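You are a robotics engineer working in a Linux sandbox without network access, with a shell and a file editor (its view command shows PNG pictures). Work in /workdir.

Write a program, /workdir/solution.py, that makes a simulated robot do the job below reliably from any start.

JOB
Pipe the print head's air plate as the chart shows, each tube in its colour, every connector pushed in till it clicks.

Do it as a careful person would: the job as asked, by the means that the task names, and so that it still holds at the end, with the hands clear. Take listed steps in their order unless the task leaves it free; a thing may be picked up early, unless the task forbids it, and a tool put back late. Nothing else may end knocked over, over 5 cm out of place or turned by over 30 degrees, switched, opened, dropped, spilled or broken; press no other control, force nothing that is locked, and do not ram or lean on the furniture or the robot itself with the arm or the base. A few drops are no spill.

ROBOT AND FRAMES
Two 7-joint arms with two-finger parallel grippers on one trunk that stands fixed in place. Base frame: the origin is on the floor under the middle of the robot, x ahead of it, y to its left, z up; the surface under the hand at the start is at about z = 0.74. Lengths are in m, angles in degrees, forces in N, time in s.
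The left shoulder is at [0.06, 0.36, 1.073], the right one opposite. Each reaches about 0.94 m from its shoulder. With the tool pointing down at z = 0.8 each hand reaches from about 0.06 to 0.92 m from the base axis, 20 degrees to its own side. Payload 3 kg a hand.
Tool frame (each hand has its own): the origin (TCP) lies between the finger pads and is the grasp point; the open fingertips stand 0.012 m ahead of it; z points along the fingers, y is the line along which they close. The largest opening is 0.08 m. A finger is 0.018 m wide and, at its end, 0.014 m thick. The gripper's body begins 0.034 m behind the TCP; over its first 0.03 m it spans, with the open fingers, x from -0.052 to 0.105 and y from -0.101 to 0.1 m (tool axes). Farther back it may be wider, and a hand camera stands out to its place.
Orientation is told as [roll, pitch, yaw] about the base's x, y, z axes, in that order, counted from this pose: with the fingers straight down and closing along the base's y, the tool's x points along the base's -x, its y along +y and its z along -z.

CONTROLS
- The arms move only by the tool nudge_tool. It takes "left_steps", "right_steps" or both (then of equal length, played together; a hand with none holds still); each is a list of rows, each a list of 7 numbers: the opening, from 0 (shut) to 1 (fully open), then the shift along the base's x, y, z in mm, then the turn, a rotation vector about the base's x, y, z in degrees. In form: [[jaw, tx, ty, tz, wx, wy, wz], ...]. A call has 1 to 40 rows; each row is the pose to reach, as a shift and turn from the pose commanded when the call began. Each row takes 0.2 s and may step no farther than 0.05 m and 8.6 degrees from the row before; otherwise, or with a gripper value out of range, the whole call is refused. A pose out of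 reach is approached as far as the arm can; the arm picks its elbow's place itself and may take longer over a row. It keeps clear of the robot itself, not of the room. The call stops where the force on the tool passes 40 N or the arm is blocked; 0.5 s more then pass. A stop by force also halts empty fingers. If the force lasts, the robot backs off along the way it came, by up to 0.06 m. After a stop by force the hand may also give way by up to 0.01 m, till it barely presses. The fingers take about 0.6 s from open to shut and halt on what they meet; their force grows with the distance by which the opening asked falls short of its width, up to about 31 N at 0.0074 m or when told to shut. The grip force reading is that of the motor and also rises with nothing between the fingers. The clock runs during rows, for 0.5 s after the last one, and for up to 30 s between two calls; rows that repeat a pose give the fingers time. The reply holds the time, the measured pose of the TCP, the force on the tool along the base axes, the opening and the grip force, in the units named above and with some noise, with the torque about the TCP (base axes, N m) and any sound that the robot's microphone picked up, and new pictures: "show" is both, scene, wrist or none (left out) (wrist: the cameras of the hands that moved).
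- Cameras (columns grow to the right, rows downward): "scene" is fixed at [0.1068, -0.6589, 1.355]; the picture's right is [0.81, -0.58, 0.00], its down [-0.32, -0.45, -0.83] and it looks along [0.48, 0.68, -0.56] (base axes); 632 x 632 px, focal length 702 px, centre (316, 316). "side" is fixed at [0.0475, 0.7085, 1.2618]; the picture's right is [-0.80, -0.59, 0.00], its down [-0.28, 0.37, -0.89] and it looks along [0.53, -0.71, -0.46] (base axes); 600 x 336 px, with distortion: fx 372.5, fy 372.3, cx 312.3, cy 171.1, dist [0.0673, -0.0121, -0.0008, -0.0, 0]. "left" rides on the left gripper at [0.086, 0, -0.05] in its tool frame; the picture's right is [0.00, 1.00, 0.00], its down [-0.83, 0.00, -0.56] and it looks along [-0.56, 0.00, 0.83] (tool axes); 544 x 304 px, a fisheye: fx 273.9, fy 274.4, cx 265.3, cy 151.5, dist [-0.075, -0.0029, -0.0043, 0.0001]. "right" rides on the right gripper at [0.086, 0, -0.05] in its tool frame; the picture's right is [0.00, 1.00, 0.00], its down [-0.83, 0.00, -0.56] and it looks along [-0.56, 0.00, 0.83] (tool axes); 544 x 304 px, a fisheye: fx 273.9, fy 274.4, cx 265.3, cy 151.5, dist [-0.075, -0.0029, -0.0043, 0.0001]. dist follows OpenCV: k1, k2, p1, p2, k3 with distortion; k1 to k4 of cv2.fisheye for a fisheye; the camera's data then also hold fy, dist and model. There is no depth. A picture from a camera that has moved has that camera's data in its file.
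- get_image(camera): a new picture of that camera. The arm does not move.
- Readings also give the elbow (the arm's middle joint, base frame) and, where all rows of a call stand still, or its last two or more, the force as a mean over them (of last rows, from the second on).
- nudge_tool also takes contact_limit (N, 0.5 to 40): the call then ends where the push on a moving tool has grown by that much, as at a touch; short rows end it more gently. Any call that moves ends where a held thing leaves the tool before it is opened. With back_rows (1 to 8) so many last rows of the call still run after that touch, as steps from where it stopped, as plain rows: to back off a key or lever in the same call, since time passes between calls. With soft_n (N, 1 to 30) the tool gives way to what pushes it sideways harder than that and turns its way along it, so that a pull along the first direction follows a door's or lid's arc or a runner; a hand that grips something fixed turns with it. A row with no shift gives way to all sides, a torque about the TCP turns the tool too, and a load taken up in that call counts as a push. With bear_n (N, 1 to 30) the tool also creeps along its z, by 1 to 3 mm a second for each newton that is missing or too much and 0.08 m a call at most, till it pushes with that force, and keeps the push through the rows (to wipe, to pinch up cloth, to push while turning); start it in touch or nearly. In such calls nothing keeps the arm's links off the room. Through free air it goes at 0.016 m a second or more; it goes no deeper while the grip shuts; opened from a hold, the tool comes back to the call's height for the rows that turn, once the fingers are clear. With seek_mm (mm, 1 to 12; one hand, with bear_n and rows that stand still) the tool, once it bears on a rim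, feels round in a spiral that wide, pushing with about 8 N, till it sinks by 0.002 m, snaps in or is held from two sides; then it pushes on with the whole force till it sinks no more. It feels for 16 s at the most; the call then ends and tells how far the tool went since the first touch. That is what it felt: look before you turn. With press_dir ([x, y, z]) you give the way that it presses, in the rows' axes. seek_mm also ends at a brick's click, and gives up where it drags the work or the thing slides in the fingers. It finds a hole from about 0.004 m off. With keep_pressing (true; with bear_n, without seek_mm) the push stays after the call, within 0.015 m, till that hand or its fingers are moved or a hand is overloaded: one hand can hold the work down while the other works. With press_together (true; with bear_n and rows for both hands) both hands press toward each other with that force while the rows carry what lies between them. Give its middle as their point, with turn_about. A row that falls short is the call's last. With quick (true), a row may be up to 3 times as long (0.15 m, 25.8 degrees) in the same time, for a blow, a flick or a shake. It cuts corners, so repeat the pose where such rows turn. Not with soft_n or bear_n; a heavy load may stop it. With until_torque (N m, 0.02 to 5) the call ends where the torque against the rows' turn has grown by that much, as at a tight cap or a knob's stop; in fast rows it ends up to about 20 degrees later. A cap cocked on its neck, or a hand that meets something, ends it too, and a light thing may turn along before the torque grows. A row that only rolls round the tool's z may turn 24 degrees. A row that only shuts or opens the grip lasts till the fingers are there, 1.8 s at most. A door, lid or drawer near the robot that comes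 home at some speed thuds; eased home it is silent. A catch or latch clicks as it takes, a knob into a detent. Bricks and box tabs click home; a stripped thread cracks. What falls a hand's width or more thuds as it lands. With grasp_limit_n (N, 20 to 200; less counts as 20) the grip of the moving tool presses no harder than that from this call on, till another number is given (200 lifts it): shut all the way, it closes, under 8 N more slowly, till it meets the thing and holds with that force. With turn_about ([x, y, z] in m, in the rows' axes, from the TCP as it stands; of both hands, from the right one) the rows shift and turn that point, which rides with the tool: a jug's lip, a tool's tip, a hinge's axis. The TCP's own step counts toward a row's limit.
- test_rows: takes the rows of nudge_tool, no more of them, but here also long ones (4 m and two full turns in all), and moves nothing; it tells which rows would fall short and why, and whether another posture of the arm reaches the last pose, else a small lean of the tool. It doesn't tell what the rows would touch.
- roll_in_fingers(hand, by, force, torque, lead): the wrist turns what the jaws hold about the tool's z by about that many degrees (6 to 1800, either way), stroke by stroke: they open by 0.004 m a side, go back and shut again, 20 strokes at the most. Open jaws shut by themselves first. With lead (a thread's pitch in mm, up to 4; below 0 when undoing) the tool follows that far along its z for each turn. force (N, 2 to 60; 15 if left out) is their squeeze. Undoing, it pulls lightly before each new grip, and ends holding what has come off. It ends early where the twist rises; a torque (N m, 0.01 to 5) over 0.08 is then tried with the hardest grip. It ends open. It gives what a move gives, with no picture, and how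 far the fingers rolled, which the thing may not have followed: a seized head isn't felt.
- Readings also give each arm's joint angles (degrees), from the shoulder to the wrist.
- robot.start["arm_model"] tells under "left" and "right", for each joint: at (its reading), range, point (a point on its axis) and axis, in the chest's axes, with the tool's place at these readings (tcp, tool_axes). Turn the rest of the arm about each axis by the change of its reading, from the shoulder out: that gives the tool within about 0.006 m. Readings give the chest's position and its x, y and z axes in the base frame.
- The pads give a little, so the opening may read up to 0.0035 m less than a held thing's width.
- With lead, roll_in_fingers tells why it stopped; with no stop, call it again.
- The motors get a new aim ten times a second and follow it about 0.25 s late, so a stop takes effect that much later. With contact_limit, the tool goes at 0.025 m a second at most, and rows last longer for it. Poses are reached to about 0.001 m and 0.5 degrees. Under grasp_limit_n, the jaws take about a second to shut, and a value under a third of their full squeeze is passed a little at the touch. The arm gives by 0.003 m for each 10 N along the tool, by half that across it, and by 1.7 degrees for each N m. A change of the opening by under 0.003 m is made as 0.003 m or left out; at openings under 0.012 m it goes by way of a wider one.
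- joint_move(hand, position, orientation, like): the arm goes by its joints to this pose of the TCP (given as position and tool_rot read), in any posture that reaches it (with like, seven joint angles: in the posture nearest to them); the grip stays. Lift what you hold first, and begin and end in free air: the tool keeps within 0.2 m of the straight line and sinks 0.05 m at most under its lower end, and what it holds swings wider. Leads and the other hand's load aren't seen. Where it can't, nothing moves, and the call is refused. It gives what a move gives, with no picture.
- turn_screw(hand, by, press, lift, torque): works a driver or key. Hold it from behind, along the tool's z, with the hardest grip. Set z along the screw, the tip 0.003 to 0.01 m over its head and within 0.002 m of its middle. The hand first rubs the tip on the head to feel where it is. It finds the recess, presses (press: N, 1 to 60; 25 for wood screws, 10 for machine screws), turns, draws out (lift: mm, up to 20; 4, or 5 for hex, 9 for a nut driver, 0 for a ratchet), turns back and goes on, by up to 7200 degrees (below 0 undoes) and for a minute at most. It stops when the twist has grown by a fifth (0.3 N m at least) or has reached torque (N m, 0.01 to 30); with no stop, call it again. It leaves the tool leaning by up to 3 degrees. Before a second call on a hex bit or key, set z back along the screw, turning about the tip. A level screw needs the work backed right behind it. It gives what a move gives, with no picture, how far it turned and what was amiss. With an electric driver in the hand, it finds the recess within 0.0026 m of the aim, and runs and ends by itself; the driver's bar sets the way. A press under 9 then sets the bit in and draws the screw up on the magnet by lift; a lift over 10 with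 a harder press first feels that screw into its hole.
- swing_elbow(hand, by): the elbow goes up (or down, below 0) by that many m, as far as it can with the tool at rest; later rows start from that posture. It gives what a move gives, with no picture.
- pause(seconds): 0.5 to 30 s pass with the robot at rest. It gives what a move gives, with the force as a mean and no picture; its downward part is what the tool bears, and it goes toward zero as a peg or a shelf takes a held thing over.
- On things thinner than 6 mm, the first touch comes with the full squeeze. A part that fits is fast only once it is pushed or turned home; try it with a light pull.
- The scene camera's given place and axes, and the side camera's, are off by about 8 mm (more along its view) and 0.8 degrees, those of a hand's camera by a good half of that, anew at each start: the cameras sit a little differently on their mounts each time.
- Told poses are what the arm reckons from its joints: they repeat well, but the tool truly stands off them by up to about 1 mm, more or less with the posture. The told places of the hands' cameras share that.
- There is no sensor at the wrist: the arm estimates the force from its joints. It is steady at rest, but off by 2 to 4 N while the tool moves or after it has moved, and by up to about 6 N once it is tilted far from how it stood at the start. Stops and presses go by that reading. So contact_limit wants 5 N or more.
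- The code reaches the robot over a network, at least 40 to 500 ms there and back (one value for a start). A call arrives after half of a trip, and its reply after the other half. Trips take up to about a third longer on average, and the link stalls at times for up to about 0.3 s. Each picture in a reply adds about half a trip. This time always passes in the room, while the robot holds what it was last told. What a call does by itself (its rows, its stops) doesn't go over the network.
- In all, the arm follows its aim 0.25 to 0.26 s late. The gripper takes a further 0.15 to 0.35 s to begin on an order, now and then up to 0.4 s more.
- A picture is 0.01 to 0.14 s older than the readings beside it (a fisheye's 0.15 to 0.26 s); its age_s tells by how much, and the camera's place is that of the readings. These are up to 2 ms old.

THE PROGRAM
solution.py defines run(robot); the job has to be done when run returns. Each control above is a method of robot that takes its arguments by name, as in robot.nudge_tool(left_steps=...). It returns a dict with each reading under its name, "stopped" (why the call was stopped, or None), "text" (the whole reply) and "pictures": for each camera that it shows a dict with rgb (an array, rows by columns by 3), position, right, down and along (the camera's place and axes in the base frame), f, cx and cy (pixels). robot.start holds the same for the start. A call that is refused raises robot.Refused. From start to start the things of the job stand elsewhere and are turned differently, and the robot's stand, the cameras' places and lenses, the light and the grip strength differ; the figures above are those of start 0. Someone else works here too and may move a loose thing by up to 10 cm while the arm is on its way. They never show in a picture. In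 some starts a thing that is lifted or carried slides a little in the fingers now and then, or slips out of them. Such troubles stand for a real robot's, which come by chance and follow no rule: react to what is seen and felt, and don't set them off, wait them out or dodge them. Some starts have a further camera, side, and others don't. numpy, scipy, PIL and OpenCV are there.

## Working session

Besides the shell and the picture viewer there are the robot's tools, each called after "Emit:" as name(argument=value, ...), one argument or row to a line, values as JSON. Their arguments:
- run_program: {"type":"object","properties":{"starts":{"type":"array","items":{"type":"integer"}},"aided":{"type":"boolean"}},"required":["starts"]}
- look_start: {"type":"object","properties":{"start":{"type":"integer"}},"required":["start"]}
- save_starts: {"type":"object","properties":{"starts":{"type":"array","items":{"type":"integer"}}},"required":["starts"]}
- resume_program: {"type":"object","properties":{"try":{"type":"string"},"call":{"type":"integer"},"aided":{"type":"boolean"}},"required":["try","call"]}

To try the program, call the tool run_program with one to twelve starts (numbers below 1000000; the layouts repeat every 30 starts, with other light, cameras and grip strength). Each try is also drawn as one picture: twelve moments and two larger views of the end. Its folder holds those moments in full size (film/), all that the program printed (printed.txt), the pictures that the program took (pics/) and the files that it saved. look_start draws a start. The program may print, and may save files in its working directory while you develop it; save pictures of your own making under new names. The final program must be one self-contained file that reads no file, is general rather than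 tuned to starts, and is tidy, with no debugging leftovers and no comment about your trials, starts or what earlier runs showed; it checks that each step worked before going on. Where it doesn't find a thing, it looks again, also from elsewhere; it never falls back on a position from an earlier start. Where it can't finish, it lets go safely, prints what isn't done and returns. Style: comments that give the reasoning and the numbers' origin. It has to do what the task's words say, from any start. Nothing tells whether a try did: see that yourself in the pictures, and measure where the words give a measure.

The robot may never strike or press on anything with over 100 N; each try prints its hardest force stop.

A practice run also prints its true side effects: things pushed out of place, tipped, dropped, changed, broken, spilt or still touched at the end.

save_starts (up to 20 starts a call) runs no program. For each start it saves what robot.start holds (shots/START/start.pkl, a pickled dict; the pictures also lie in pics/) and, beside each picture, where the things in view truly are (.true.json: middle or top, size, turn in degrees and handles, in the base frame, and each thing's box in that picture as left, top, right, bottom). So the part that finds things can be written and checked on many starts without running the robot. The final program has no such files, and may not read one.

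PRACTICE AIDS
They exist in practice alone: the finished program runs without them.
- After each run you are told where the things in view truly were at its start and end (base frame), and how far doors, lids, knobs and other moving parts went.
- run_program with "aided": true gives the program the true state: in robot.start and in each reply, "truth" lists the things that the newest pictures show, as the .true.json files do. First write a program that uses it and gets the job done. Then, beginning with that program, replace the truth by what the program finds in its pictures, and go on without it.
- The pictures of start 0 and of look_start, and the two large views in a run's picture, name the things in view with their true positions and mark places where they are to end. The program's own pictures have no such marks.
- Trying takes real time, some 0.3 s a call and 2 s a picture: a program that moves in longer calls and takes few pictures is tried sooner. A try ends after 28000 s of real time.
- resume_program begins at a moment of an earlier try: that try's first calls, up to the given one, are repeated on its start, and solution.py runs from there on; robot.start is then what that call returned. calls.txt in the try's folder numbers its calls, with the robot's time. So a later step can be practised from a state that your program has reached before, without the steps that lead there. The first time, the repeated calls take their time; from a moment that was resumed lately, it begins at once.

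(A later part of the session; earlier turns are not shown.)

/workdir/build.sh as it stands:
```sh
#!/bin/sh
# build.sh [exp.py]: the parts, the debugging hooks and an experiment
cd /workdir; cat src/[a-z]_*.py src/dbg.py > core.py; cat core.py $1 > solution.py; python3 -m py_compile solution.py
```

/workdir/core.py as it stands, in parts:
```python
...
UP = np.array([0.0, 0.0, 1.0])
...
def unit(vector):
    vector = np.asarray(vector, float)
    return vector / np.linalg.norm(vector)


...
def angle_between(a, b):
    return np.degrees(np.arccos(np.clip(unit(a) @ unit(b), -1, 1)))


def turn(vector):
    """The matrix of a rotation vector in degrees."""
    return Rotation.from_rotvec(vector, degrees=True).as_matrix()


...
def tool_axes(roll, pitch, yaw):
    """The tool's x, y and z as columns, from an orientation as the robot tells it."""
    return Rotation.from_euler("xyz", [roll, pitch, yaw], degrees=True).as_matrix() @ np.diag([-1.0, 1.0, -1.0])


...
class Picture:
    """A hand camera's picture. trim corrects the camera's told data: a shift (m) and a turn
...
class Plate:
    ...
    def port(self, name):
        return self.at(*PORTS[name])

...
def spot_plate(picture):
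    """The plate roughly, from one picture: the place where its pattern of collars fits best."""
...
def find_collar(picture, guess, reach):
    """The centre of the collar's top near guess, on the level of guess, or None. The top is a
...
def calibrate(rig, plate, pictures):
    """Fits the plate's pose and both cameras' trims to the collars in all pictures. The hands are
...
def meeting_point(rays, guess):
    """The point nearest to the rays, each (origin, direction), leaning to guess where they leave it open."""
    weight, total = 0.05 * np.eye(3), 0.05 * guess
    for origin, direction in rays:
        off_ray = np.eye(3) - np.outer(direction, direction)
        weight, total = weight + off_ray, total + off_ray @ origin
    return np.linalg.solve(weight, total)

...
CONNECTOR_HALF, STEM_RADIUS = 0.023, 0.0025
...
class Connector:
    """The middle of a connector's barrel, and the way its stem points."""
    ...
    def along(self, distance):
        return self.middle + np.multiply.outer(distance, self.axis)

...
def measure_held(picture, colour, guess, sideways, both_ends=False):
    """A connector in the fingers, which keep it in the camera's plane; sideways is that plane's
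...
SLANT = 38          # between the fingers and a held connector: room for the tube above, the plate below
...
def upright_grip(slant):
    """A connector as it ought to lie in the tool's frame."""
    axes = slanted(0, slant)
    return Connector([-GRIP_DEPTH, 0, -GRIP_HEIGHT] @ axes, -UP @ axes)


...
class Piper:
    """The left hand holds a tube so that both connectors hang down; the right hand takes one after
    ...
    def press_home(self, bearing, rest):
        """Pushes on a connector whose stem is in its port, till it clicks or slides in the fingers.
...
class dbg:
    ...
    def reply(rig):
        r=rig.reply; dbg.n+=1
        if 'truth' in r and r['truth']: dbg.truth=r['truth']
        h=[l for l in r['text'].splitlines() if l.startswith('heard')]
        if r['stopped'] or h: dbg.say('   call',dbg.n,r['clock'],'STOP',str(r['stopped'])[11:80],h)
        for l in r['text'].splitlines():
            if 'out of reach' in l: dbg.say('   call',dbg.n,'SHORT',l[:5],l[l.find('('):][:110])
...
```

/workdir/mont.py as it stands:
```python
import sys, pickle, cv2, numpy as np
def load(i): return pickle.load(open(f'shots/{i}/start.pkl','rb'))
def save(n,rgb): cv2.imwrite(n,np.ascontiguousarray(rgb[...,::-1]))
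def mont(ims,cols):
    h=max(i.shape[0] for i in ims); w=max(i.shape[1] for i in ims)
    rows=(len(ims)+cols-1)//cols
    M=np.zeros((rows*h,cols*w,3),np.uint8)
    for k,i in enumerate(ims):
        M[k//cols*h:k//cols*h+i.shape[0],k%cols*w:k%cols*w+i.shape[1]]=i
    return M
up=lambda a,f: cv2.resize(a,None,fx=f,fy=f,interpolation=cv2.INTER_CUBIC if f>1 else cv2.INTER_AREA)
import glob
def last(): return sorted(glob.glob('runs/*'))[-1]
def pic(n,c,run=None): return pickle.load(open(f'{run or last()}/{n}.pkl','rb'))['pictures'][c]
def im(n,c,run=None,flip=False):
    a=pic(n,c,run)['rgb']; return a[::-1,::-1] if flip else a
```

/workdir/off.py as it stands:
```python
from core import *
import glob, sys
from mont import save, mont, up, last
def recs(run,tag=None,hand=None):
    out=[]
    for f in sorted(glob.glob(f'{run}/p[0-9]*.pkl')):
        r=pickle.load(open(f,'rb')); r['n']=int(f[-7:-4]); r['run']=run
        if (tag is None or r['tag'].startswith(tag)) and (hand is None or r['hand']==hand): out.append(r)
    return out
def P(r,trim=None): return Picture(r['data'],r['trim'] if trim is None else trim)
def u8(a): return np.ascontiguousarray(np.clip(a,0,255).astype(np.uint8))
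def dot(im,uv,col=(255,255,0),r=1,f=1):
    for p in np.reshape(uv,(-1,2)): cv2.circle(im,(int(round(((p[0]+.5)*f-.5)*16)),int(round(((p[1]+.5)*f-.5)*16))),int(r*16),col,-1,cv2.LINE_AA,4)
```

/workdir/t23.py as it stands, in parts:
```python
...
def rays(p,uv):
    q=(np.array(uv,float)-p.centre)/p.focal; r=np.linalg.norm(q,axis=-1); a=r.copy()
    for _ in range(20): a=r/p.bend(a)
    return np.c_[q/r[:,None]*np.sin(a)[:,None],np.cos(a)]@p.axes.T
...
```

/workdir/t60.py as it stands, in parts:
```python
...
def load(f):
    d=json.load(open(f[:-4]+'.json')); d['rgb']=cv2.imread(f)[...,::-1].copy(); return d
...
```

View /workdir/v/a.png

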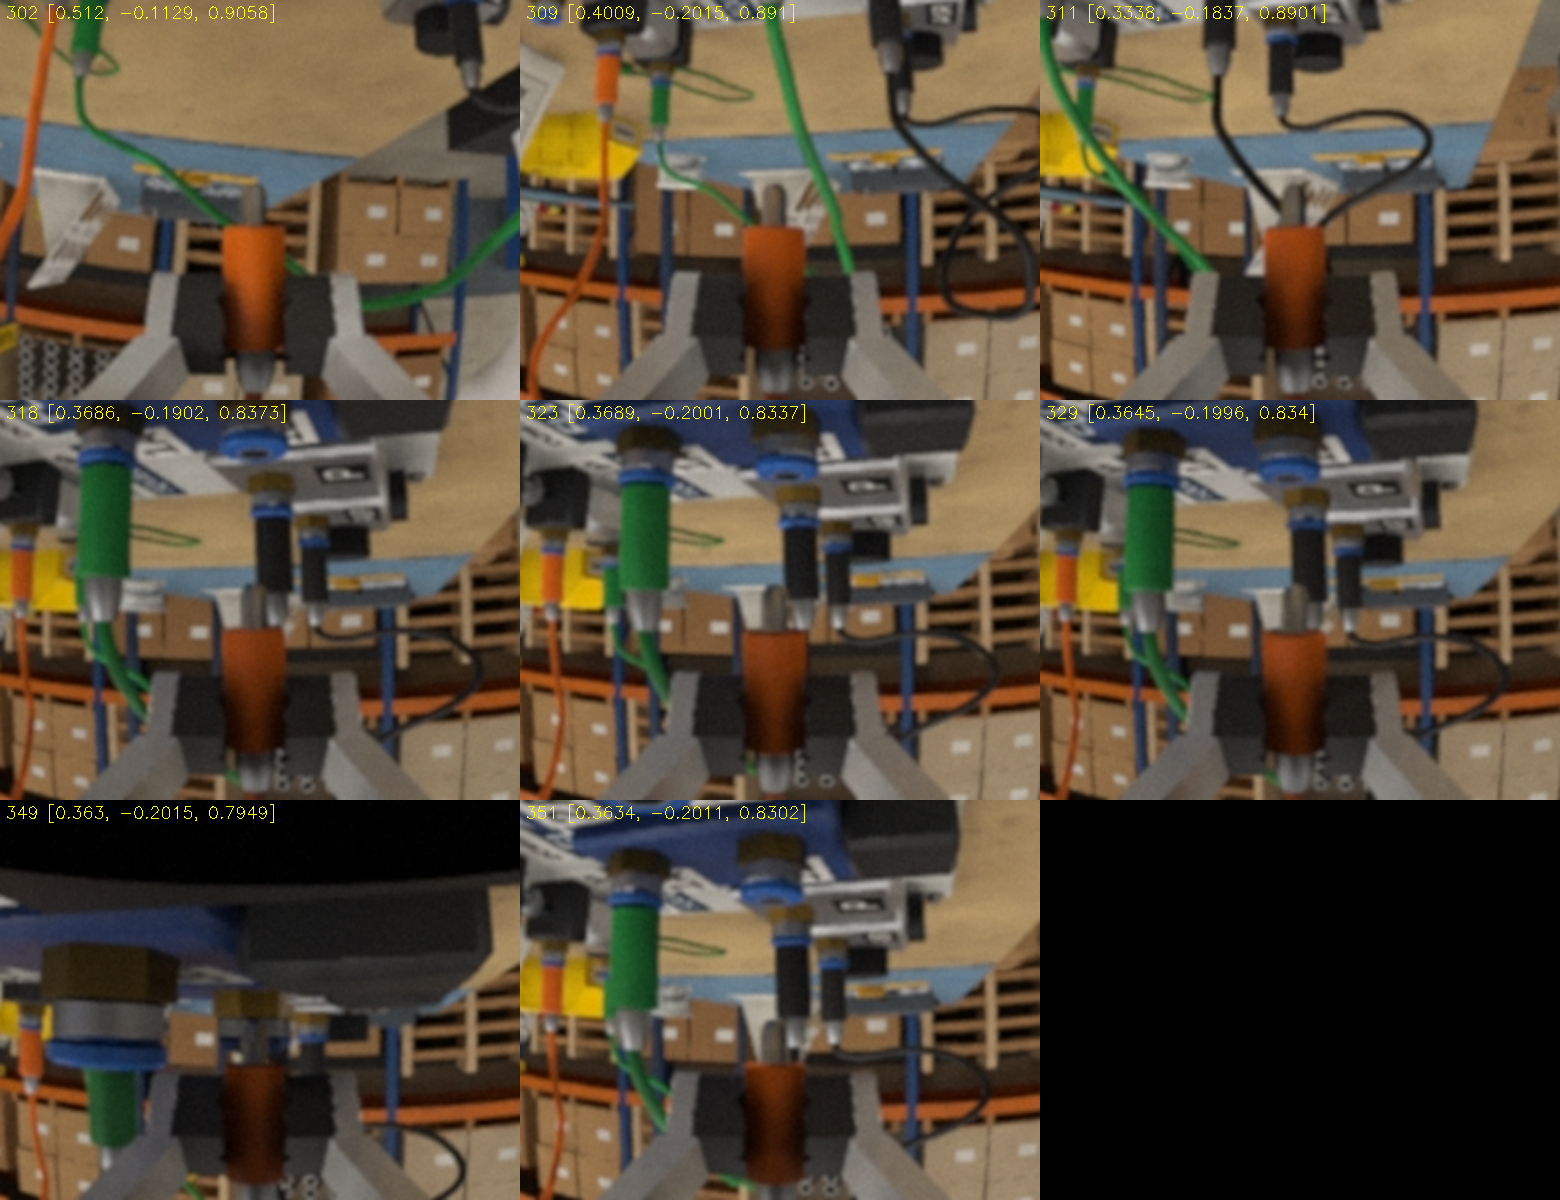

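```bash
cd /workdir && cat src/c_plate.py | sed -n 1,131p; cat > solution.py <<'EOF'
import cv2
def run(robot):
    print(robot.start["text"])
    for cam in ("scene", "side", "right", "left"):
        try:
            r = robot.get_image(camera=cam)
            cv2.imwrite(f"now_{cam}.png", r["pictures"][cam]["rgb"][..., ::-1])
        except Exception as e:
            print(cam, e)
EOF
```

```text
# ---------------------------------------------------------------- the plate

TABLE = 0.74
COLLAR_TOP = TABLE + 0.056
# The ports' blue collars, (x, y) from the middle of the plate, as measured on it.
PORTS = {
    "AIR": (-0.0755, 0.1143), "P": (-0.0733, 0.0434),
    "1A": (-0.049, -0.0258), "1B": (-0.086, -0.0258),
    "2A": (-0.049, -0.0878), "2B": (-0.086, -0.0878),
    "3A": (-0.049, -0.1498), "3B": (-0.086, -0.1498),
    "SQUEEGEE DOWN": (0.078, 0.1588), "SQUEEGEE UP": (0.078, 0.0948),
    "FLOOD DOWN": (0.078, 0.0368), "FLOOD UP": (0.078, -0.0272),
    "LIFT DOWN": (0.078, -0.0852), "LIFT UP": (0.078, -0.1492),
}


class Plate:
    """Where the plate lies: its middle at the collars' height, and its turn in degrees."""

    def __init__(self, middle, yaw):
        self.middle, self.yaw = np.array(middle, float), yaw

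    def at(self, x, y, z=0.0):
        return self.middle + turn(UP * self.yaw) @ [x, y, z]

    def port(self, name):
        return self.at(*PORTS[name])

    def covers(self, point):
        return np.all(np.abs((point - self.middle) @ turn(UP * self.yaw))[:2] < (0.125, 0.175))


def blueness(picture, points):
    colours = picture.sample(points)
    return np.maximum(colours[..., 2] - colours[..., 0], 0) / picture.rgb.mean()


def disc(inner, outer, step, size):
    """A soft-edged ring on a square of pixels, as weights that sum to one."""
    offsets = np.arange(-size, size + 1) * step
    radius = np.hypot(offsets[:, None], offsets[None, :])
    ring = np.clip((outer - radius) / step + 0.5, 0, 1) * np.clip((radius - inner) / step + 0.5, 0, 1)
    return (ring / ring.sum()).astype(np.float32)


def spot_plate(picture):
    """The plate roughly, from one picture: the place where its pattern of collars fits best."""
    step, margin = 0.001, 220
    grid = level_grid([0.56, -0.07, COLLAR_TOP], (0.36, 0.46), step)
    collar = disc(0.004, 0.007, step, 11) - disc(0.008, 0.011, step, 11)
    # Clipped, so that one very blue thing does not outweigh several collars.
    fit = np.clip(cv2.filter2D(blueness(picture, grid), -1, collar), 0, 0.2) * picture.shows(grid) / 0.2
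    fit = np.pad(cv2.dilate(fit, np.ones((3, 3))), margin)
    rows, columns = grid.shape[:2]
    best_count, best = 8, None
    for yaw in range(-20, 21):
        offsets = np.round(np.array(list(PORTS.values())) @ turn(UP * yaw)[:2, :2].T / step).astype(int) + margin
        count = sum(fit[i:i + rows, j:j + columns] for i, j in offsets)
        count = cv2.blur(count, (3, 3))
        if count.max() > best_count:
            best_count, best = count.max(), Plate(grid[np.unravel_index(count.argmax(), count.shape)], yaw)
    return best


def find_collar(picture, guess, reach):
    """The centre of the collar's top near guess, on the level of guess, or None. The top is a
    blue ring from 4 to 7 mm radius round a grey middle. Only its inner edge is matched, since
    the outer one melts into whatever lies behind it."""
    step, size = 0.00025, 23
    sight = picture.eye - guess
    pixel = np.linalg.norm(sight) / picture.focal[0]
    if not picture.shows(guess, margin=10) or unit(sight)[2] < 0.6:
        return None
    grid = level_grid(guess, reach + size * step, step)
    blue = blueness(picture, grid)
    mask = (disc(-1, 0.0056, step, size) > 0).astype(np.float32)
    ring = cv2.GaussianBlur(disc(0.0037, 0.0075, step, 2 * size), (0, 0), 1.2 * pixel / step)[size:-size, size:-size]
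    ring = ring / ring.max()
    match = np.nan_to_num(cv2.matchTemplate(blue, ring, cv2.TM_CCOEFF_NORMED, mask=mask), posinf=0, neginf=0)
    centred = (ring - ring[mask > 0].mean()) * mask
    match[cv2.matchTemplate(blue, centred, cv2.TM_CCORR) < 0.15 * (centred ** 2).sum()] = 0
    i, j = np.unravel_index(match.argmax(), match.shape)
    around = match[max(i - 1, 0):i + 2, max(j - 1, 0):j + 2]
    if match[i, j] < 0.8 or around.shape != (3, 3) or not around.all():
        return None
    peak = [(a - c) / (2 * (a - 2 * b + c)) for a, b, c in (around[:, 1], around[1])]
    return grid[i + size, j + size] + np.r_[peak, 0] * step


def calibrate(rig, plate, pictures):
    """Fits the plate's pose and both cameras' trims to the collars in all pictures. The hands are
    turned differently in each, which tells an error of a camera's mount from one of the plate."""
    hands = list(pictures)
    prior = np.array([0.005] * 3 + [0.01] * 3)     # about how far a camera is off
    state = np.r_[plate.middle, plate.yaw, np.concatenate([rig.trim[hand] for hand in hands])]

    def apply(state):
        for k, hand in enumerate(hands):
            rig.trim[hand] = state[4 + 6 * k:10 + 6 * k].copy()
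            for picture in pictures[hand]:
                picture.set_trim(rig.trim[hand])
        return Plate(state[:3], state[3])

    def misfit(state):
        fitted = apply(state)
        errors = [picture.project(fitted.port(name)) - pixel for picture, name, pixel in seen]
        return np.concatenate(errors + [0.3 * rig.trim[hand] / prior for hand in hands])

    for reach in (0.016, 0.005, 0.003):
        plate, seen = apply(state), []
        for picture in sum(pictures.values(), []):
            for name in PORTS:
                centre = find_collar(picture, plate.port(name), reach)
                if centre is not None:
                    seen.append((picture, name, picture.project(centre)))
        if len(seen) < 5 * sum(map(len, pictures.values())):
            return None
        result = least_squares(misfit, state, loss="soft_l1", f_scale=0.5, x_scale="jac")
        state = result.x
    dbg.say("calibrated", len(seen), np.median(np.abs(result.fun)).round(2), state[:4].round(4), *[(rig.trim[hand] * 1000).round(1) for hand in hands])  #DBG
    return apply(state) if np.median(np.abs(result.fun)) < 0.6 else None


def meeting_point(rays, guess):
    """The point nearest to the rays, each (origin, direction), leaning to guess where they leave it open."""
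    weight, total = 0.05 * np.eye(3), 0.05 * guess
    for origin, direction in rays:
        off_ray = np.eye(3) - np.outer(direction, direction)
        weight, total = weight + off_ray, total + off_ray @ origin
    return np.linalg.solve(weight, total)
```

Emit:
resume_program(
  try="054_start777013",
  call=300,
)

```text
start 777013: the program ran to its end; ended at 619 s after 4 calls; force stops 3, the hardest at 84 N; side effects: air pluga is still touched; picture: runs/055_start777013/film.png
truly, at the start (base frame, m): black air tube middle [0.326, 0.32, 0.743]; black tube connector middle [0.317, 0.216, 0.746], turned 25.0 degrees; black tube connector middle [0.357, 0.22, 0.746], turned 176.0 degrees; green air tube middle [0.607, 0.276, 0.743]; green tube connector middle [0.612, 0.172, 0.746], turned 33.0 degrees; green tube connector middle [0.651, 0.181, 0.746], turned -176.0 degrees; orange air tube middle [0.533, 0.321, 0.743]; orange tube connector middle [0.511, 0.219, 0.746], turned 26.0 degrees; orange tube connector middle [0.551, 0.218, 0.746], turned 26.0 degrees; green air tube middle [0.372, -0.414, 0.743]; green tube connector middle [0.298, -0.341, 0.746], turned 64.0 degrees; green tube connector middle [0.331, -0.318, 0.746], turned -158.0 degrees; orange air tube middle [0.468, -0.469, 0.743]; orange tube connector middle [0.423, -0.375, 0.746], turned 128.0 degrees; orange tube connector middle [0.461, -0.365, 0.746], turned 32.0 degrees; green air tube middle [0.446, 0.288, 0.743]
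truly, at the end (base frame, m): black air tube middle [0.373, -0.003, 0.872]; black tube connector middle [0.404, 0.046, 0.81], turned 105.0 degrees; black tube connector middle [0.406, -0.025, 0.809], turned 127.0 degrees; green air tube middle [0.607, 0.276, 0.743]; green tube connector middle [0.612, 0.172, 0.746], turned 33.0 degrees; green tube connector middle [0.651, 0.181, 0.746], turned -176.0 degrees; orange air tube middle [0.475, -0.051, 0.893]; orange tube connector middle [0.389, -0.104, 0.811], turned -90.0 degrees; orange tube connector middle [0.556, 0.025, 0.81], turned -111.0 degrees; green air tube middle [0.372, -0.414, 0.743]; green tube connector middle [0.298, -0.341, 0.746], turned 64.0 degrees; green tube connector middle [0.331, -0.318, 0.746], turned -158.0 degrees; orange air tube middle [0.468, -0.469, 0.743]; orange tube connector middle [0.423, -0.375, 0.746], turned 128.0 degrees; orange tube connector middle [0.461, -0.365, 0.746], turned 32.0 degrees; green air tube middle [0.464, 0.025, 0.879]
clock: 618.0
left_position: [0.4606, 0.3605, 1.1201]
left_tool_rot: [-0.1, -0.1, -89.8]
left_ft_force: [0.7, 2.9, -2.1]
left_mean force: [0.66, 2.88, -2.08]
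left_ft_torque: [-0.38, -0.07, 0.07]
left_opening: 0.0498
left_grasp_force: 0.0
left_joint angles: [7.5, -28.1, -6.6, 139.3, -3.2, 68.7, -87.0]
left_elbow: [-0.0151, 0.3791, 1.3899]
right_position: [0.3882, -0.1077, 0.8135]
right_tool_rot: [-0.4, -40.9, 74.7]
right_ft_force: [0.6, 0.8, 3.1]
right_mean force: [0.71, 0.96, 3.15]
right_ft_torque: [-0.35, 0.1, 0.08]
right_opening: 0.012
right_grasp_force: 27.0
right_joint angles: [16.6, 12.2, 17.4, 150.9, 122.7, 26.5, -161.0]
right_elbow: [0.1909, -0.2949, 1.3649]
right joints allow a turn about the tool's z of: [340.0, -50.0]
chest position: [0.0001, -0.0, 1.0731]
chest axes: [[1.0, 0.0, 0.0], [0.0, 1.0, 0.0], [0.0, 0.0, 1.0]]
stops so far: 3, the hardest at 84 N
```

```bash
cd /workdir && ls runs/055_start777013 && python - <<'EOF'
import cv2,numpy as np,os
d='runs/055_start777013/'
a=cv2.imread(d+'now_scene.png')[220:480,120:400]; a=cv2.resize(a,None,fx=3,fy=3,interpolation=cv2.INTER_CUBIC)
b=cv2.imread(d+'now_right.png'); b=cv2.resize(b,(840,470),interpolation=cv2.INTER_CUBIC)
c=cv2.resize(cv2.imread(d+'now_side.png'),(840,470)) if os.path.exists(d+'now_side.png') else cv2.resize(cv2.imread(d+'now_left.png'),(840,470))
o=np.zeros((940,1680,3),np.uint8); o[:780,:840]=a; o[:470,840:]=b; o[470:,840:]=c
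cv2.imwrite('v/a.png',o)
EOF
```

```text
calls.txt
film
film.png
now_left.png
now_right.png
now_scene.png
now_side.png
pics
printed.txt
solution.py
```

View /workdir/v/a.png

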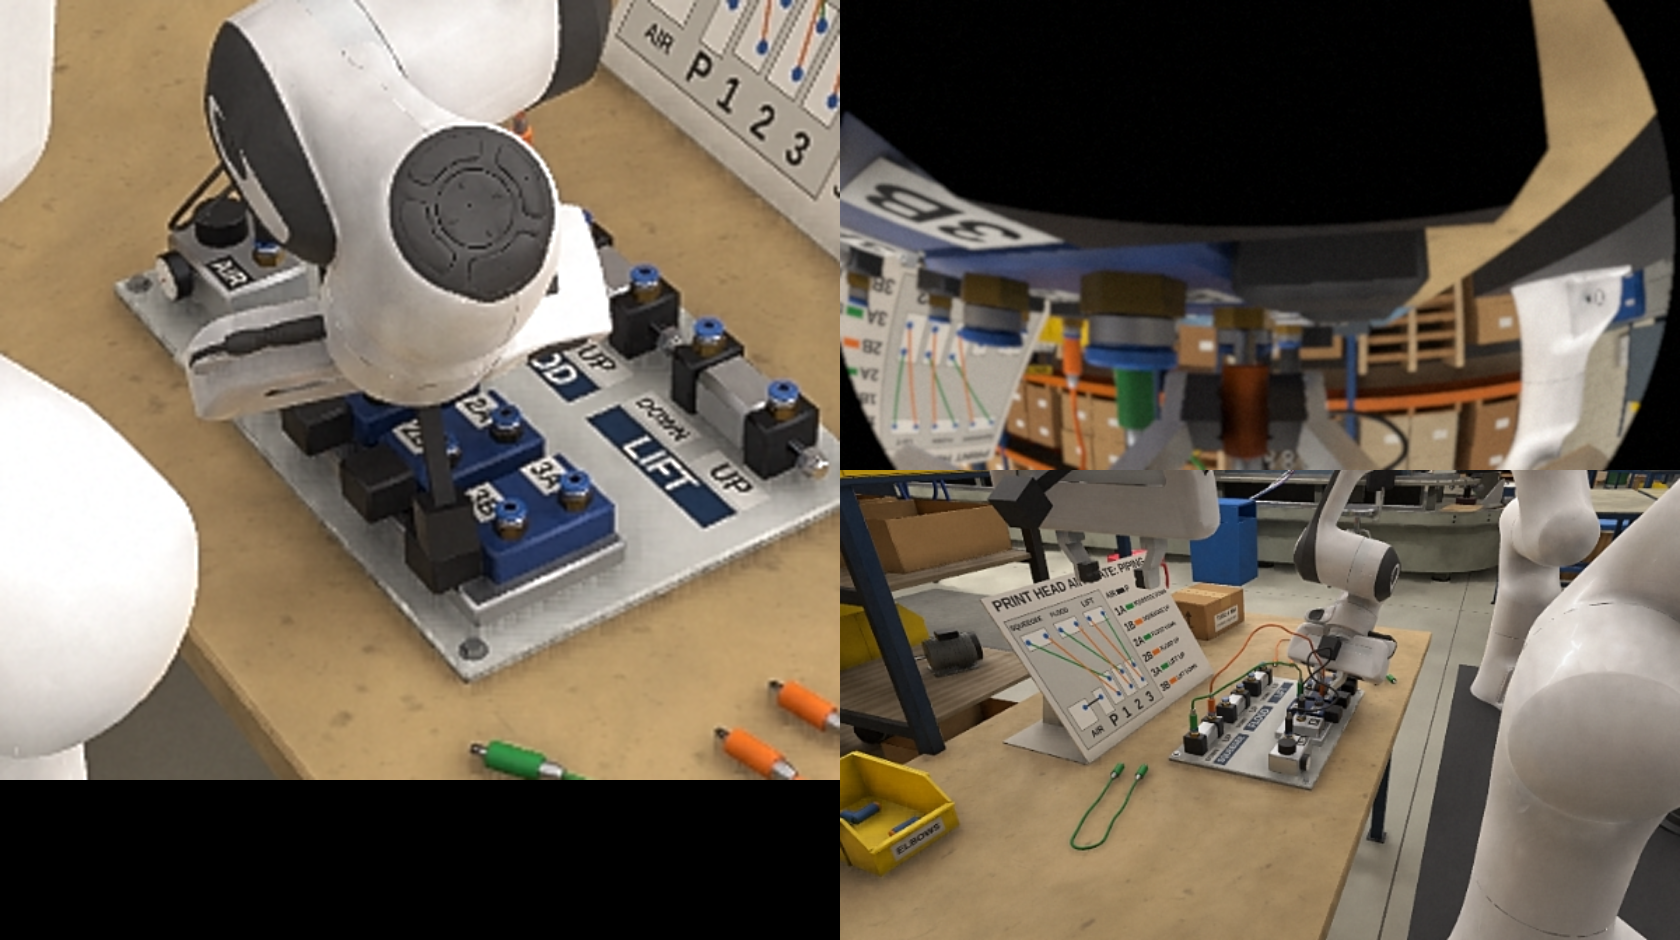

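```bash
cd /workdir && cat > exp.py <<'EOF'

def run(robot):
    print(robot.start["text"])
    p = Piper(robot); rig = p.rig
    rig.jaw = {"left": 0.62, "right": 0}
    take = rig.take
    def logged(reply):
        take(reply)
        print(dbg.n, reply["clock"], reply["right_position"], reply["right_tool_rot"], "F", reply["right_ft_force"], "T", reply["right_ft_torque"],
              np.round(reply["right_joint angles"]).astype(int).tolist(), reply["stopped"], [l for l in reply["text"].splitlines() if l.startswith("stops")])
    rig.take = logged
    p.press_home(-105, np.array([0.5, 1.0, 0.0]))
EOF
./build.sh exp.py; python - <<'EOF'
import pickle
d=pickle.load(open('/workdir/shots/'+sorted(__import__('os').listdir('/workdir/shots'))[0]+'/start.pkl','rb'))
m=d['arm_model']['right']
print({k:(v if k!='joints' else [j['range'] for j in v]) for k,v in m.items()} if isinstance(m,dict) else m)
EOF
```

```text
{'at': [13.61, 13.92, 4.25, 94.98, -1.08, 71.15, 18.13], 'range': [[-164.0, 164.0], [-99.0, 99.0], [-164.0, 164.0], [6.0, 174.0], [-164.0, 164.0], [-33.0, 179.0], [-209.0, 119.0]], 'point': [[0.06, -0.36, 0.0], [0.06, -0.36, 0.0], [0.1339, -0.3421, 0.3067], [0.21, -0.3174, 0.2869], [0.5813, -0.1978, 0.2409], [0.5813, -0.1978, 0.2409], [0.665, -0.1705, 0.1339]], 'axis': [[0.0, 0.0, 1.0], [-0.2353, 0.9719, 0.0], [0.2337, 0.0566, 0.9707], [-0.3045, 0.9523, 0.0178], [0.8996, 0.2937, -0.3231], [-0.3104, 0.9506, 0.0], [0.0, 0.0, -1.0]], 'slides': [False, False, False, False, False, False, False], 'tcp': [0.665, -0.1705, 0.0339], 'tool_axes': [[-1.0, 0.0008, -0.0001], [0.0008, 1.0, 0.0], [0.0, 0.0, -1.0]]}
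```

Emit:
resume_program(
  try="054_start777013",
  call=285,
)

```text
start 777013: the program ran to its end; ended at 632 s after 26 calls; force stops 5, the hardest at 86 N; side effects: air pluga is still touched; picture: runs/056_start777013/film.png
truly, at the start (base frame, m): black air tube middle [0.326, 0.32, 0.743]; black tube connector middle [0.317, 0.216, 0.746], turned 25.0 degrees; black tube connector middle [0.357, 0.22, 0.746], turned 176.0 degrees; green air tube middle [0.607, 0.276, 0.743]; green tube connector middle [0.612, 0.172, 0.746], turned 33.0 degrees; green tube connector middle [0.651, 0.181, 0.746], turned -176.0 degrees; orange air tube middle [0.533, 0.321, 0.743]; orange tube connector middle [0.511, 0.219, 0.746], turned 26.0 degrees; orange tube connector middle [0.551, 0.218, 0.746], turned 26.0 degrees; green air tube middle [0.372, -0.414, 0.743]; green tube connector middle [0.298, -0.341, 0.746], turned 64.0 degrees; green tube connector middle [0.331, -0.318, 0.746], turned -158.0 degrees; orange air tube middle [0.468, -0.469, 0.743]; orange tube connector middle [0.423, -0.375, 0.746], turned 128.0 degrees; orange tube connector middle [0.461, -0.365, 0.746], turned 32.0 degrees; green air tube middle [0.446, 0.288, 0.743]
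truly, at the end (base frame, m): black air tube middle [0.373, -0.003, 0.872]; black tube connector middle [0.404, 0.046, 0.81], turned 105.0 degrees; black tube connector middle [0.406, -0.025, 0.809], turned 127.0 degrees; green air tube middle [0.607, 0.276, 0.743]; green tube connector middle [0.612, 0.172, 0.746], turned 33.0 degrees; green tube connector middle [0.651, 0.181, 0.746], turned -176.0 degrees; orange air tube middle [0.475, -0.051, 0.891]; orange tube connector middle [0.39, -0.109, 0.808], turned -92.0 degrees; orange tube connector middle [0.556, 0.025, 0.81], turned -111.0 degrees; green air tube middle [0.372, -0.414, 0.743]; green tube connector middle [0.298, -0.341, 0.746], turned 64.0 degrees; green tube connector middle [0.331, -0.318, 0.746], turned -158.0 degrees; orange air tube middle [0.468, -0.469, 0.743]; orange tube connector middle [0.423, -0.375, 0.746], turned 128.0 degrees; orange tube connector middle [0.461, -0.365, 0.746], turned 32.0 degrees; green air tube middle [0.464, 0.025, 0.879]
7, 12, 17, 151, 124, 26, -162] None ['stops so far: 3, the hardest at 86 N']
15 618.0 [0.3917, -0.109, 0.8152] [-1.5, -41.5, 75.2] F [0.0, -0.4, 24.6] T [-0.18, 0.07, 0.17] [16, 12, 17, 151, 124, 27, -162] None ['stops so far: 3, the hardest at 86 N']
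16 619.3 [0.3918, -0.1082, 0.8156] [-1.4, -38.7, 75.2] F [-1.5, -1.2, 26.1] T [-0.28, 0.14, 0.19] [17, 12, 18, 150, 122, 23, -160] None ['stops so far: 3, the hardest at 86 N']
17 620.5 [0.3918, -0.1076, 0.816] [-1.6, -36.4, 75.3] F [-1.7, -2.0, 25.2] T [-0.23, 0.03, 0.15] [18, 12, 18, 149, 121, 20, -158] None ['stops so far: 3, the hardest at 86 N']
18 621.8 [0.3922, -0.1068, 0.8161] [-1.3, -33.8, 75.2] F [-2.1, -2.6, 29.0] T [-0.26, -0.05, 0.08] [19, 13, 19, 148, 118, 17, -154] None ['stops so far: 3, the hardest at 86 N']
19 623.0 [0.392, -0.1074, 0.8158] [-1.3, -36.2, 75.3] F [-1.5, -3.2, 26.9] T [-0.22, 0.05, 0.13] [18, 12, 18, 149, 120, 20, -157] None ['stops so far: 3, the hardest at 86 N']
20 624.2 [0.3921, -0.1082, 0.8156] [-1.1, -38.7, 75.2] F [-1.0, -2.5, 26.2] T [-0.15, 0.08, 0.12] [17, 12, 18, 150, 121, 24, -159] None ['stops so far: 3, the hardest at 86 N']
21 625.5 [0.3916, -0.1089, 0.8152] [-1.5, -41.3, 75.2] F [-0.7, -0.1, 26.2] T [-0.17, 0.15, 0.08] [17, 12, 17, 151, 124, 27, -162] None ['stops so far: 3, the hardest at 86 N']
22 626.5 [0.3913, -0.1099, 0.8146] [-1.4, -42.5, 75.2] F [0.4, 1.3, 3.1] T [-0.25, 0.08, 0.1] [16, 12, 16, 151, 124, 28, -163] stopped in row 2 (right hand): the force on the tool passed its limit at 45 N (the readings are from after the stop); the commanded pose is now the measured one ['stops so far: 4, the hardest at 86 N']
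23 627.8 [0.3915, -0.11, 0.8146] [-1.5, -42.5, 75.2] F [-4.5, 0.9, 21.3] T [-1.34, 0.62, -0.06] [16, 12, 16, 151, 124, 28, -163] None ['stops so far: 4, the hardest at 86 N']
24 629.0 [0.3914, -0.1104, 0.8146] [-1.6, -42.5, 75.2] F [-0.1, -3.0, 14.4] T [-0.06, 0.08, 0.06] [16, 12, 16, 151, 124, 28, -164] None ['stops so far: 4, the hardest at 86 N']
25 630.5 [0.3894, -0.111, 0.8118] [-1.2, -40.9, 74.9] F [-2.0, -1.9, 5.9] T [-0.7, -0.05, -0.14] [17, 12, 17, 151, 124, 27, -163] stopped in row 3 (right hand): the force on the tool passed its limit at 54 N (the readings are from after the stop); the commanded pose is now the measured one ['stops so far: 5, the hardest at 86 N']
26 632.2 [0.3887, -0.1127, 0.8132] [-1.2, -40.7, 74.6] F [1.1, 0.9, 3.3] T [-0.24, 0.08, 0.03] [17, 12, 17, 151, 124, 26, -162] None ['stops so far: 5, the hardest at 86 N']
```

```bash
cd /workdir && cut -c1-260 runs/056_start777013/printed.txt | sed 's/(the readings are from.*one//' | head -42
```

```text
clock: 599.0
left_position: [0.4606, 0.3604, 1.1201]
left_tool_rot: [-0.1, -0.1, -89.8]
left_ft_force: [0.5, 2.4, -1.4]
left_mean force: [0.02, 3.52, -0.4]
left_ft_torque: [-0.29, -0.12, 0.07]
left_opening: 0.0498
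left_grasp_force: 0.0
left_joint angles: [7.5, -28.1, -6.6, 139.3, -3.2, 68.7, -87.0]
left_elbow: [-0.0151, 0.3791, 1.3899]
right_position: [0.3917, -0.1048, 0.819]
right_tool_rot: [-0.9, -41.4, 75.4]
right_ft_force: [0.4, 1.5, 3.7]
right_mean force: [-0.31, -0.13, 9.26]
right_ft_torque: [-0.33, 0.13, 0.21]
right_opening: 0.0122
right_grasp_force: 27.0
right_joint angles: [16.2, 11.6, 17.9, 150.7, 121.8, 26.6, -160.3]
right_elbow: [0.1879, -0.2959, 1.3669]
right joints allow a turn about the tool's z of: [350.0, -50.0]
the right tool went since the first touch: [-0.0001, -0.0044, -0.0087]
chest position: [0.0001, -0.0001, 1.0731]
chest axes: [[1.0, 0.0, 0.0001], [0.0, 1.0, 0.0001], [-0.0001, -0.0001, 1.0]]
stopped in row 5 (right hand): it sank and bears again, or is held from two sides; the commanded pose is now the measured one
1 600.2 [0.3918, -0.1049, 0.8189] [-0.9, -41.6, 75.5] F [-1.6, 0.7, 12.6] T [-0.28, 0.16, 0.22] [16, 12, 18, 151, 122, 27, -161] None []
2 601.5 [0.3918, -0.1049, 0.8189] [-0.9, -41.7, 75.5] F [-2.0, 0.6, 16.0] T [-0.27, 0.19, 0.23] [16, 12, 18, 151, 122, 27, -161] None []
3 602.7 [0.3917, -0.105, 0.8189] [-1.2, -41.9, 75.6] F [0.3, 0.5, 21.1] T [-0.23, 0.12, 0.22] [16, 12, 18, 151, 122, 27, -161] None []
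4 604.0 [0.3917, -0.1041, 0.8191] [-1.4, -39.5, 75.7] F [-2.1, -0.7, 20.3] T [-0.09, 0.17, 0.1] [17, 12, 18, 150, 122, 24, -159] None []
5 605.2 [0.3921, -0.1031, 0.8194] [-1.0, -36.9, 75.5] F [-1.4, -0.2, 20.6] T [-0.19, 0.14, 0.08] [18, 12, 19, 149, 119, 21, -156] None []
6 606.5 [0.392, -0.1039, 0.8193] [-0.9, -39.2, 75.5] F [-1.1, -0.4, 20.1] T [-0.18, 0.2, 0.07] [17, 12, 18, 150, 121, 24, -158] None []
7 607.7 [0.3917, -0.105, 0.8189] [-1.2, -41.9, 75.7] F [0.4, -0.4, 20.6] T [-0.27, 0.23, 0.08] [16, 12, 18, 151, 122, 27, -161] None []
8 609.0 [0.3916, -0.1062, 0.8184] [-1.3, -44.6, 75.5] F [-1.2, 1.2, 21.5] T [-0.29, 0.16, 0.09] [15, 12, 17, 152, 124, 31, -164] None []
9 610.0 [0.3914, -0.1071, 0.8175] [-1.1, -43.5, 75.4] F [0.1, -0.7, 8.5] T [-1.04, 0.1, 0.03] [16, 12, 17, 152, 123, 29, -163] stopped in row 2 (right hand): the force on the tool passed its limit at 86 N (the readings are from after the stop); the commanded p
10 612.0 [0.3917, -0.1089, 0.8163] [-1.2, -43.2, 75.0] F [-0.6, 2.8, 1.9] T [-0.27, 0.02, 0.13] [16, 12, 17, 151, 124, 29, -163] stopped in row 3 (right hand): the force on the tool passed its limit at 40 N (the readings are from after the stop); the commanded
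11 613.0 [0.3916, -0.1082, 0.8156] [-1.2, -43.1, 75.0] F [-1.1, 4.1, 5.3] T [-0.48, 0.11, 0.06] [16, 12, 17, 151, 124, 29, -163] stopped in row 2 (right hand): the force on the tool passed its limit at 40 N (the readings are from after the stop); the commanded
12 614.3 [0.3915, -0.1084, 0.8156] [-1.3, -43.0, 75.1] F [-1.5, -2.2, 11.7] T [-0.19, -0.09, 0.04] [16, 12, 17, 151, 124, 29, -163] None ['stops so far: 3, the hardest at 86 N']
13 615.5 [0.3916, -0.1093, 0.8152] [-1.3, -42.7, 75.0] F [-3.1, -5.7, 25.2] T [-0.36, 0.04, 0.22] [16, 12, 17, 151, 124, 28, -163] None ['stops so far: 3, the hardest at 86 N']
14 616.8 [0.3917, -0.1089, 0.8153] [-1.5, -41.1, 75.1] F [0.5, -3.4, 19.1] T [-0.3, 0.04, 0.14] [17, 12, 17, 151, 124, 26, -162] None ['stops so far: 3, the hardest at 86 N']
15 618.0 [0.3917, -0.109, 0.8152] [-1.5, -41.5, 75.2] F [0.0, -0.4, 24.6] T [-0.18, 0.07, 0.17] [16, 12, 17, 151, 124, 27, -162] None ['stops so far: 3, the hardest at 86 N']
16 619.3 [0.3918, -0.1082, 0.8156] [-1.4, -38.7, 75.2] F [-1.5, -1.2, 26.1] T [-0.28, 0.14, 0.19] [17, 12, 18, 150, 122, 23, -160] None ['stops so far: 3, the hardest at 86 N']
17 620.5 [0.3918, -0.1076, 0.816] [-1.6, -36.4, 75.3] F [-1.7, -2.0, 25.2] T [-0.23, 0.03, 0.15] [18, 12, 18, 149, 121, 20, -158] None ['stops so far: 3, the hardest at 86 N']
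18 621.8 [0.3922, -0.1068, 0.8161] [-1.3, -33.8, 75.2] F [-2.1, -2.6, 29.0] T [-0.26, -0.05, 0.08] [19, 13, 19, 148, 118, 17, -154] None ['stops so far: 3, the hardest at 86 N']
```

```bash
cd /workdir && ./build.sh && cat > t67.py <<'EOF'
from off import *
import json
def pics_of(run):
    L=[l.split() for l in open(run+'/calls.txt')]; L=[l for l in L if len(l)>3]
    gi=[i+1 for i,l in enumerate(L) if l[3]=='get_image']
    allp=[f for f in sorted(glob.glob(run+'/pics/*.png'),key=lambda f:int(f.split('/')[-1].split('_')[0])) if not f.split('/')[-1].startswith('000')]
    return dict(zip(gi,allp))
def load(f):
    d=json.load(open(f[:-4]+'.json')); d['rgb']=cv2.imread(f)[...,::-1].copy(); return d
if __name__=='__main__':
    run='runs/053_start96'; ps=pics_of(run); o=[]
    for r in recs(run)[::9]:
        d=load(ps[r['n']]); h=r['hand']; ax=tool_axes(*r['reply'][h+'_tool_rot']); p=np.array(r['reply'][h+'_position'])
        told=np.array([d['right'],d['down'],d['along']]).T
        print(h,r['tag'],((np.array(d['position'])-p)@ax*1000).round(1),np.degrees(Rotation.from_matrix(ax.T@told).as_rotvec()).round(2))
EOF
python t67.py; grep -h "pressed [0-9]" runs/04[36]*/log.txt runs/05[03]*/log.txt | awk '{print $3, ($NF=="snap"?"snap":"no")}' | sort -n | uniq -c
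```

```text
right cal [ 86.2   1.2 -51. ] [-26.85 -26.77  87.02]
left over [ 85.    0.9 -50. ] [-26.82 -26.81  87.01]
right port [ 85.3  -0.8 -49.9] [-26.82 -26.77  86.99]
right port [ 84.6   0.  -49.9] [-26.88 -26.81  86.99]
right hang [ 85.7  -1.1 -50.4] [-26.78 -26.77  86.95]
right port [ 84.8  -0.1 -49.5] [-26.81 -26.78  86.99]
right hang [ 85.   -1.  -50.2] [-26.76 -26.76  87.02]
left hang [ 85.6  -0.9 -49.2] [-26.77 -26.86  87.08]
right held [ 84.6  -0.9 -50.5] [-26.76 -26.69  87.04]
left table [ 84.9   0.3 -50.4] [-26.83 -26.87  87.  ]
right seesaw [ 85.6  -0.1 -49.3] [-26.8  -26.75  87.07]
right port [ 85.   -0.4 -49.7] [-26.84 -26.73  87.  ]
left tube [ 85.8  -0.8 -49. ] [-26.78 -26.96  87.18]
right hang [ 85.   -0.8 -50.3] [-26.81 -26.73  87.01]
      2 0 no
      2 16 snap
      2 19 snap
      3 20 snap
      1 21 snap
      1 22 snap
     37 23 snap
     63 24 snap
```

```bash
cd /workdir && cat > t68.py <<'EOF'
from t67 import *
import types
run='runs/054_start777013'; ps=pics_of(run); ks=sorted(ps)
rig=types.SimpleNamespace(trim={'right':np.zeros(6),'left':np.zeros(6)})
pictures={'right':[Picture(load(ps[k]),np.zeros(6)) for k in ks[:5]],'left':[Picture(load(ps[k]),np.zeros(6)) for k in ks[5:8]]}
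plate=calibrate(rig,spot_plate(pictures['right'][0]),pictures)
print('1B',plate.port('1B').round(4))
M=turn([-26.81,-26.77,87.0])
def pose(d):
    axes=np.array([d['right'],d['down'],d['along']]).T@M.T
    return np.array(d['position'])-axes@np.array([0.085,-0.0003,-0.050]),axes
held=upright_grip(SLANT+3); rays=[]
for k in (257,264,266,272,277,282,301,303):
    d=load(ps[k]); p,ax=pose(d); pic=Picture(d,rig.trim['right'])
    seen=measure_held(pic,'orange',Connector(p+ax@held.middle,ax@held.axis),ax[:,1])
    h=Connector((seen.middle-p)@ax*[1,0,1],held.axis)
    c=find_collar(pic,plate.port('1B'),0.006)
    if c is not None and k<270: rays.append((pic.eye,unit(c-pic.eye)))
    print(k,p.round(4),'slant',round(angle_between(ax[:,2],-UP),1),'held',(np.array([h.middle@h.axis,h.middle@np.cross([0,1,0],h.axis)])*1000).round(1),'tip',(p+ax@h.along(CONNECTOR_HALF)).round(4),'collar',None if c is None else c.round(4))
    held=h
print('port',meeting_point(rays,plate.port('1B')).round(4))
EOF
python t68.py
```

```text
calibrated 63 0.26 [0.479,-0.069,0.795,0.083] [1.4,-8.0,-12.5,-14.4,2.6,0.5] [-4.5,4.3,5.3,13.3,4.6,15.9]
1B [ 0.3934 -0.0953  0.7954]
257 [ 0.4936 -0.0166  0.9167] slant 37.0 held [10.  -4.4] tip [ 0.4955 -0.0142  0.8836] collar None
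264 [ 0.4258 -0.1078  0.9089] slant 40.9 held [10.  -5.3] tip [ 0.4271 -0.1027  0.8759] collar [ 0.3939 -0.0947  0.7954]
266 [ 0.3589 -0.09    0.9081] slant 41.0 held [10.1 -5.7] tip [ 0.3604 -0.0846  0.875 ] collar None
272 [ 0.3934 -0.0966  0.8558] slant 41.3 held [ 9.5 -4.4] tip [ 0.3944 -0.0921  0.8233] collar None
277 [ 0.3935 -0.1066  0.8531] slant 41.8 held [ 9.1 -5.7] tip [ 0.395  -0.1006  0.8211] collar None
282 [ 0.3891 -0.106   0.8527] slant 41.4 held [ 8.  -8.8] tip [ 0.3914 -0.0972  0.8218] collar None
301 [ 0.3886 -0.108   0.8128] slant 40.9 held [ 1.8 -6.2] tip [ 0.3903 -0.102   0.788 ] collar None
303 [ 0.389  -0.1076  0.8482] slant 41.0 held [ 2.6 -4.1] tip [ 0.3902 -0.1037  0.8226] collar None
port [ 0.3938 -0.0951  0.7957]
```

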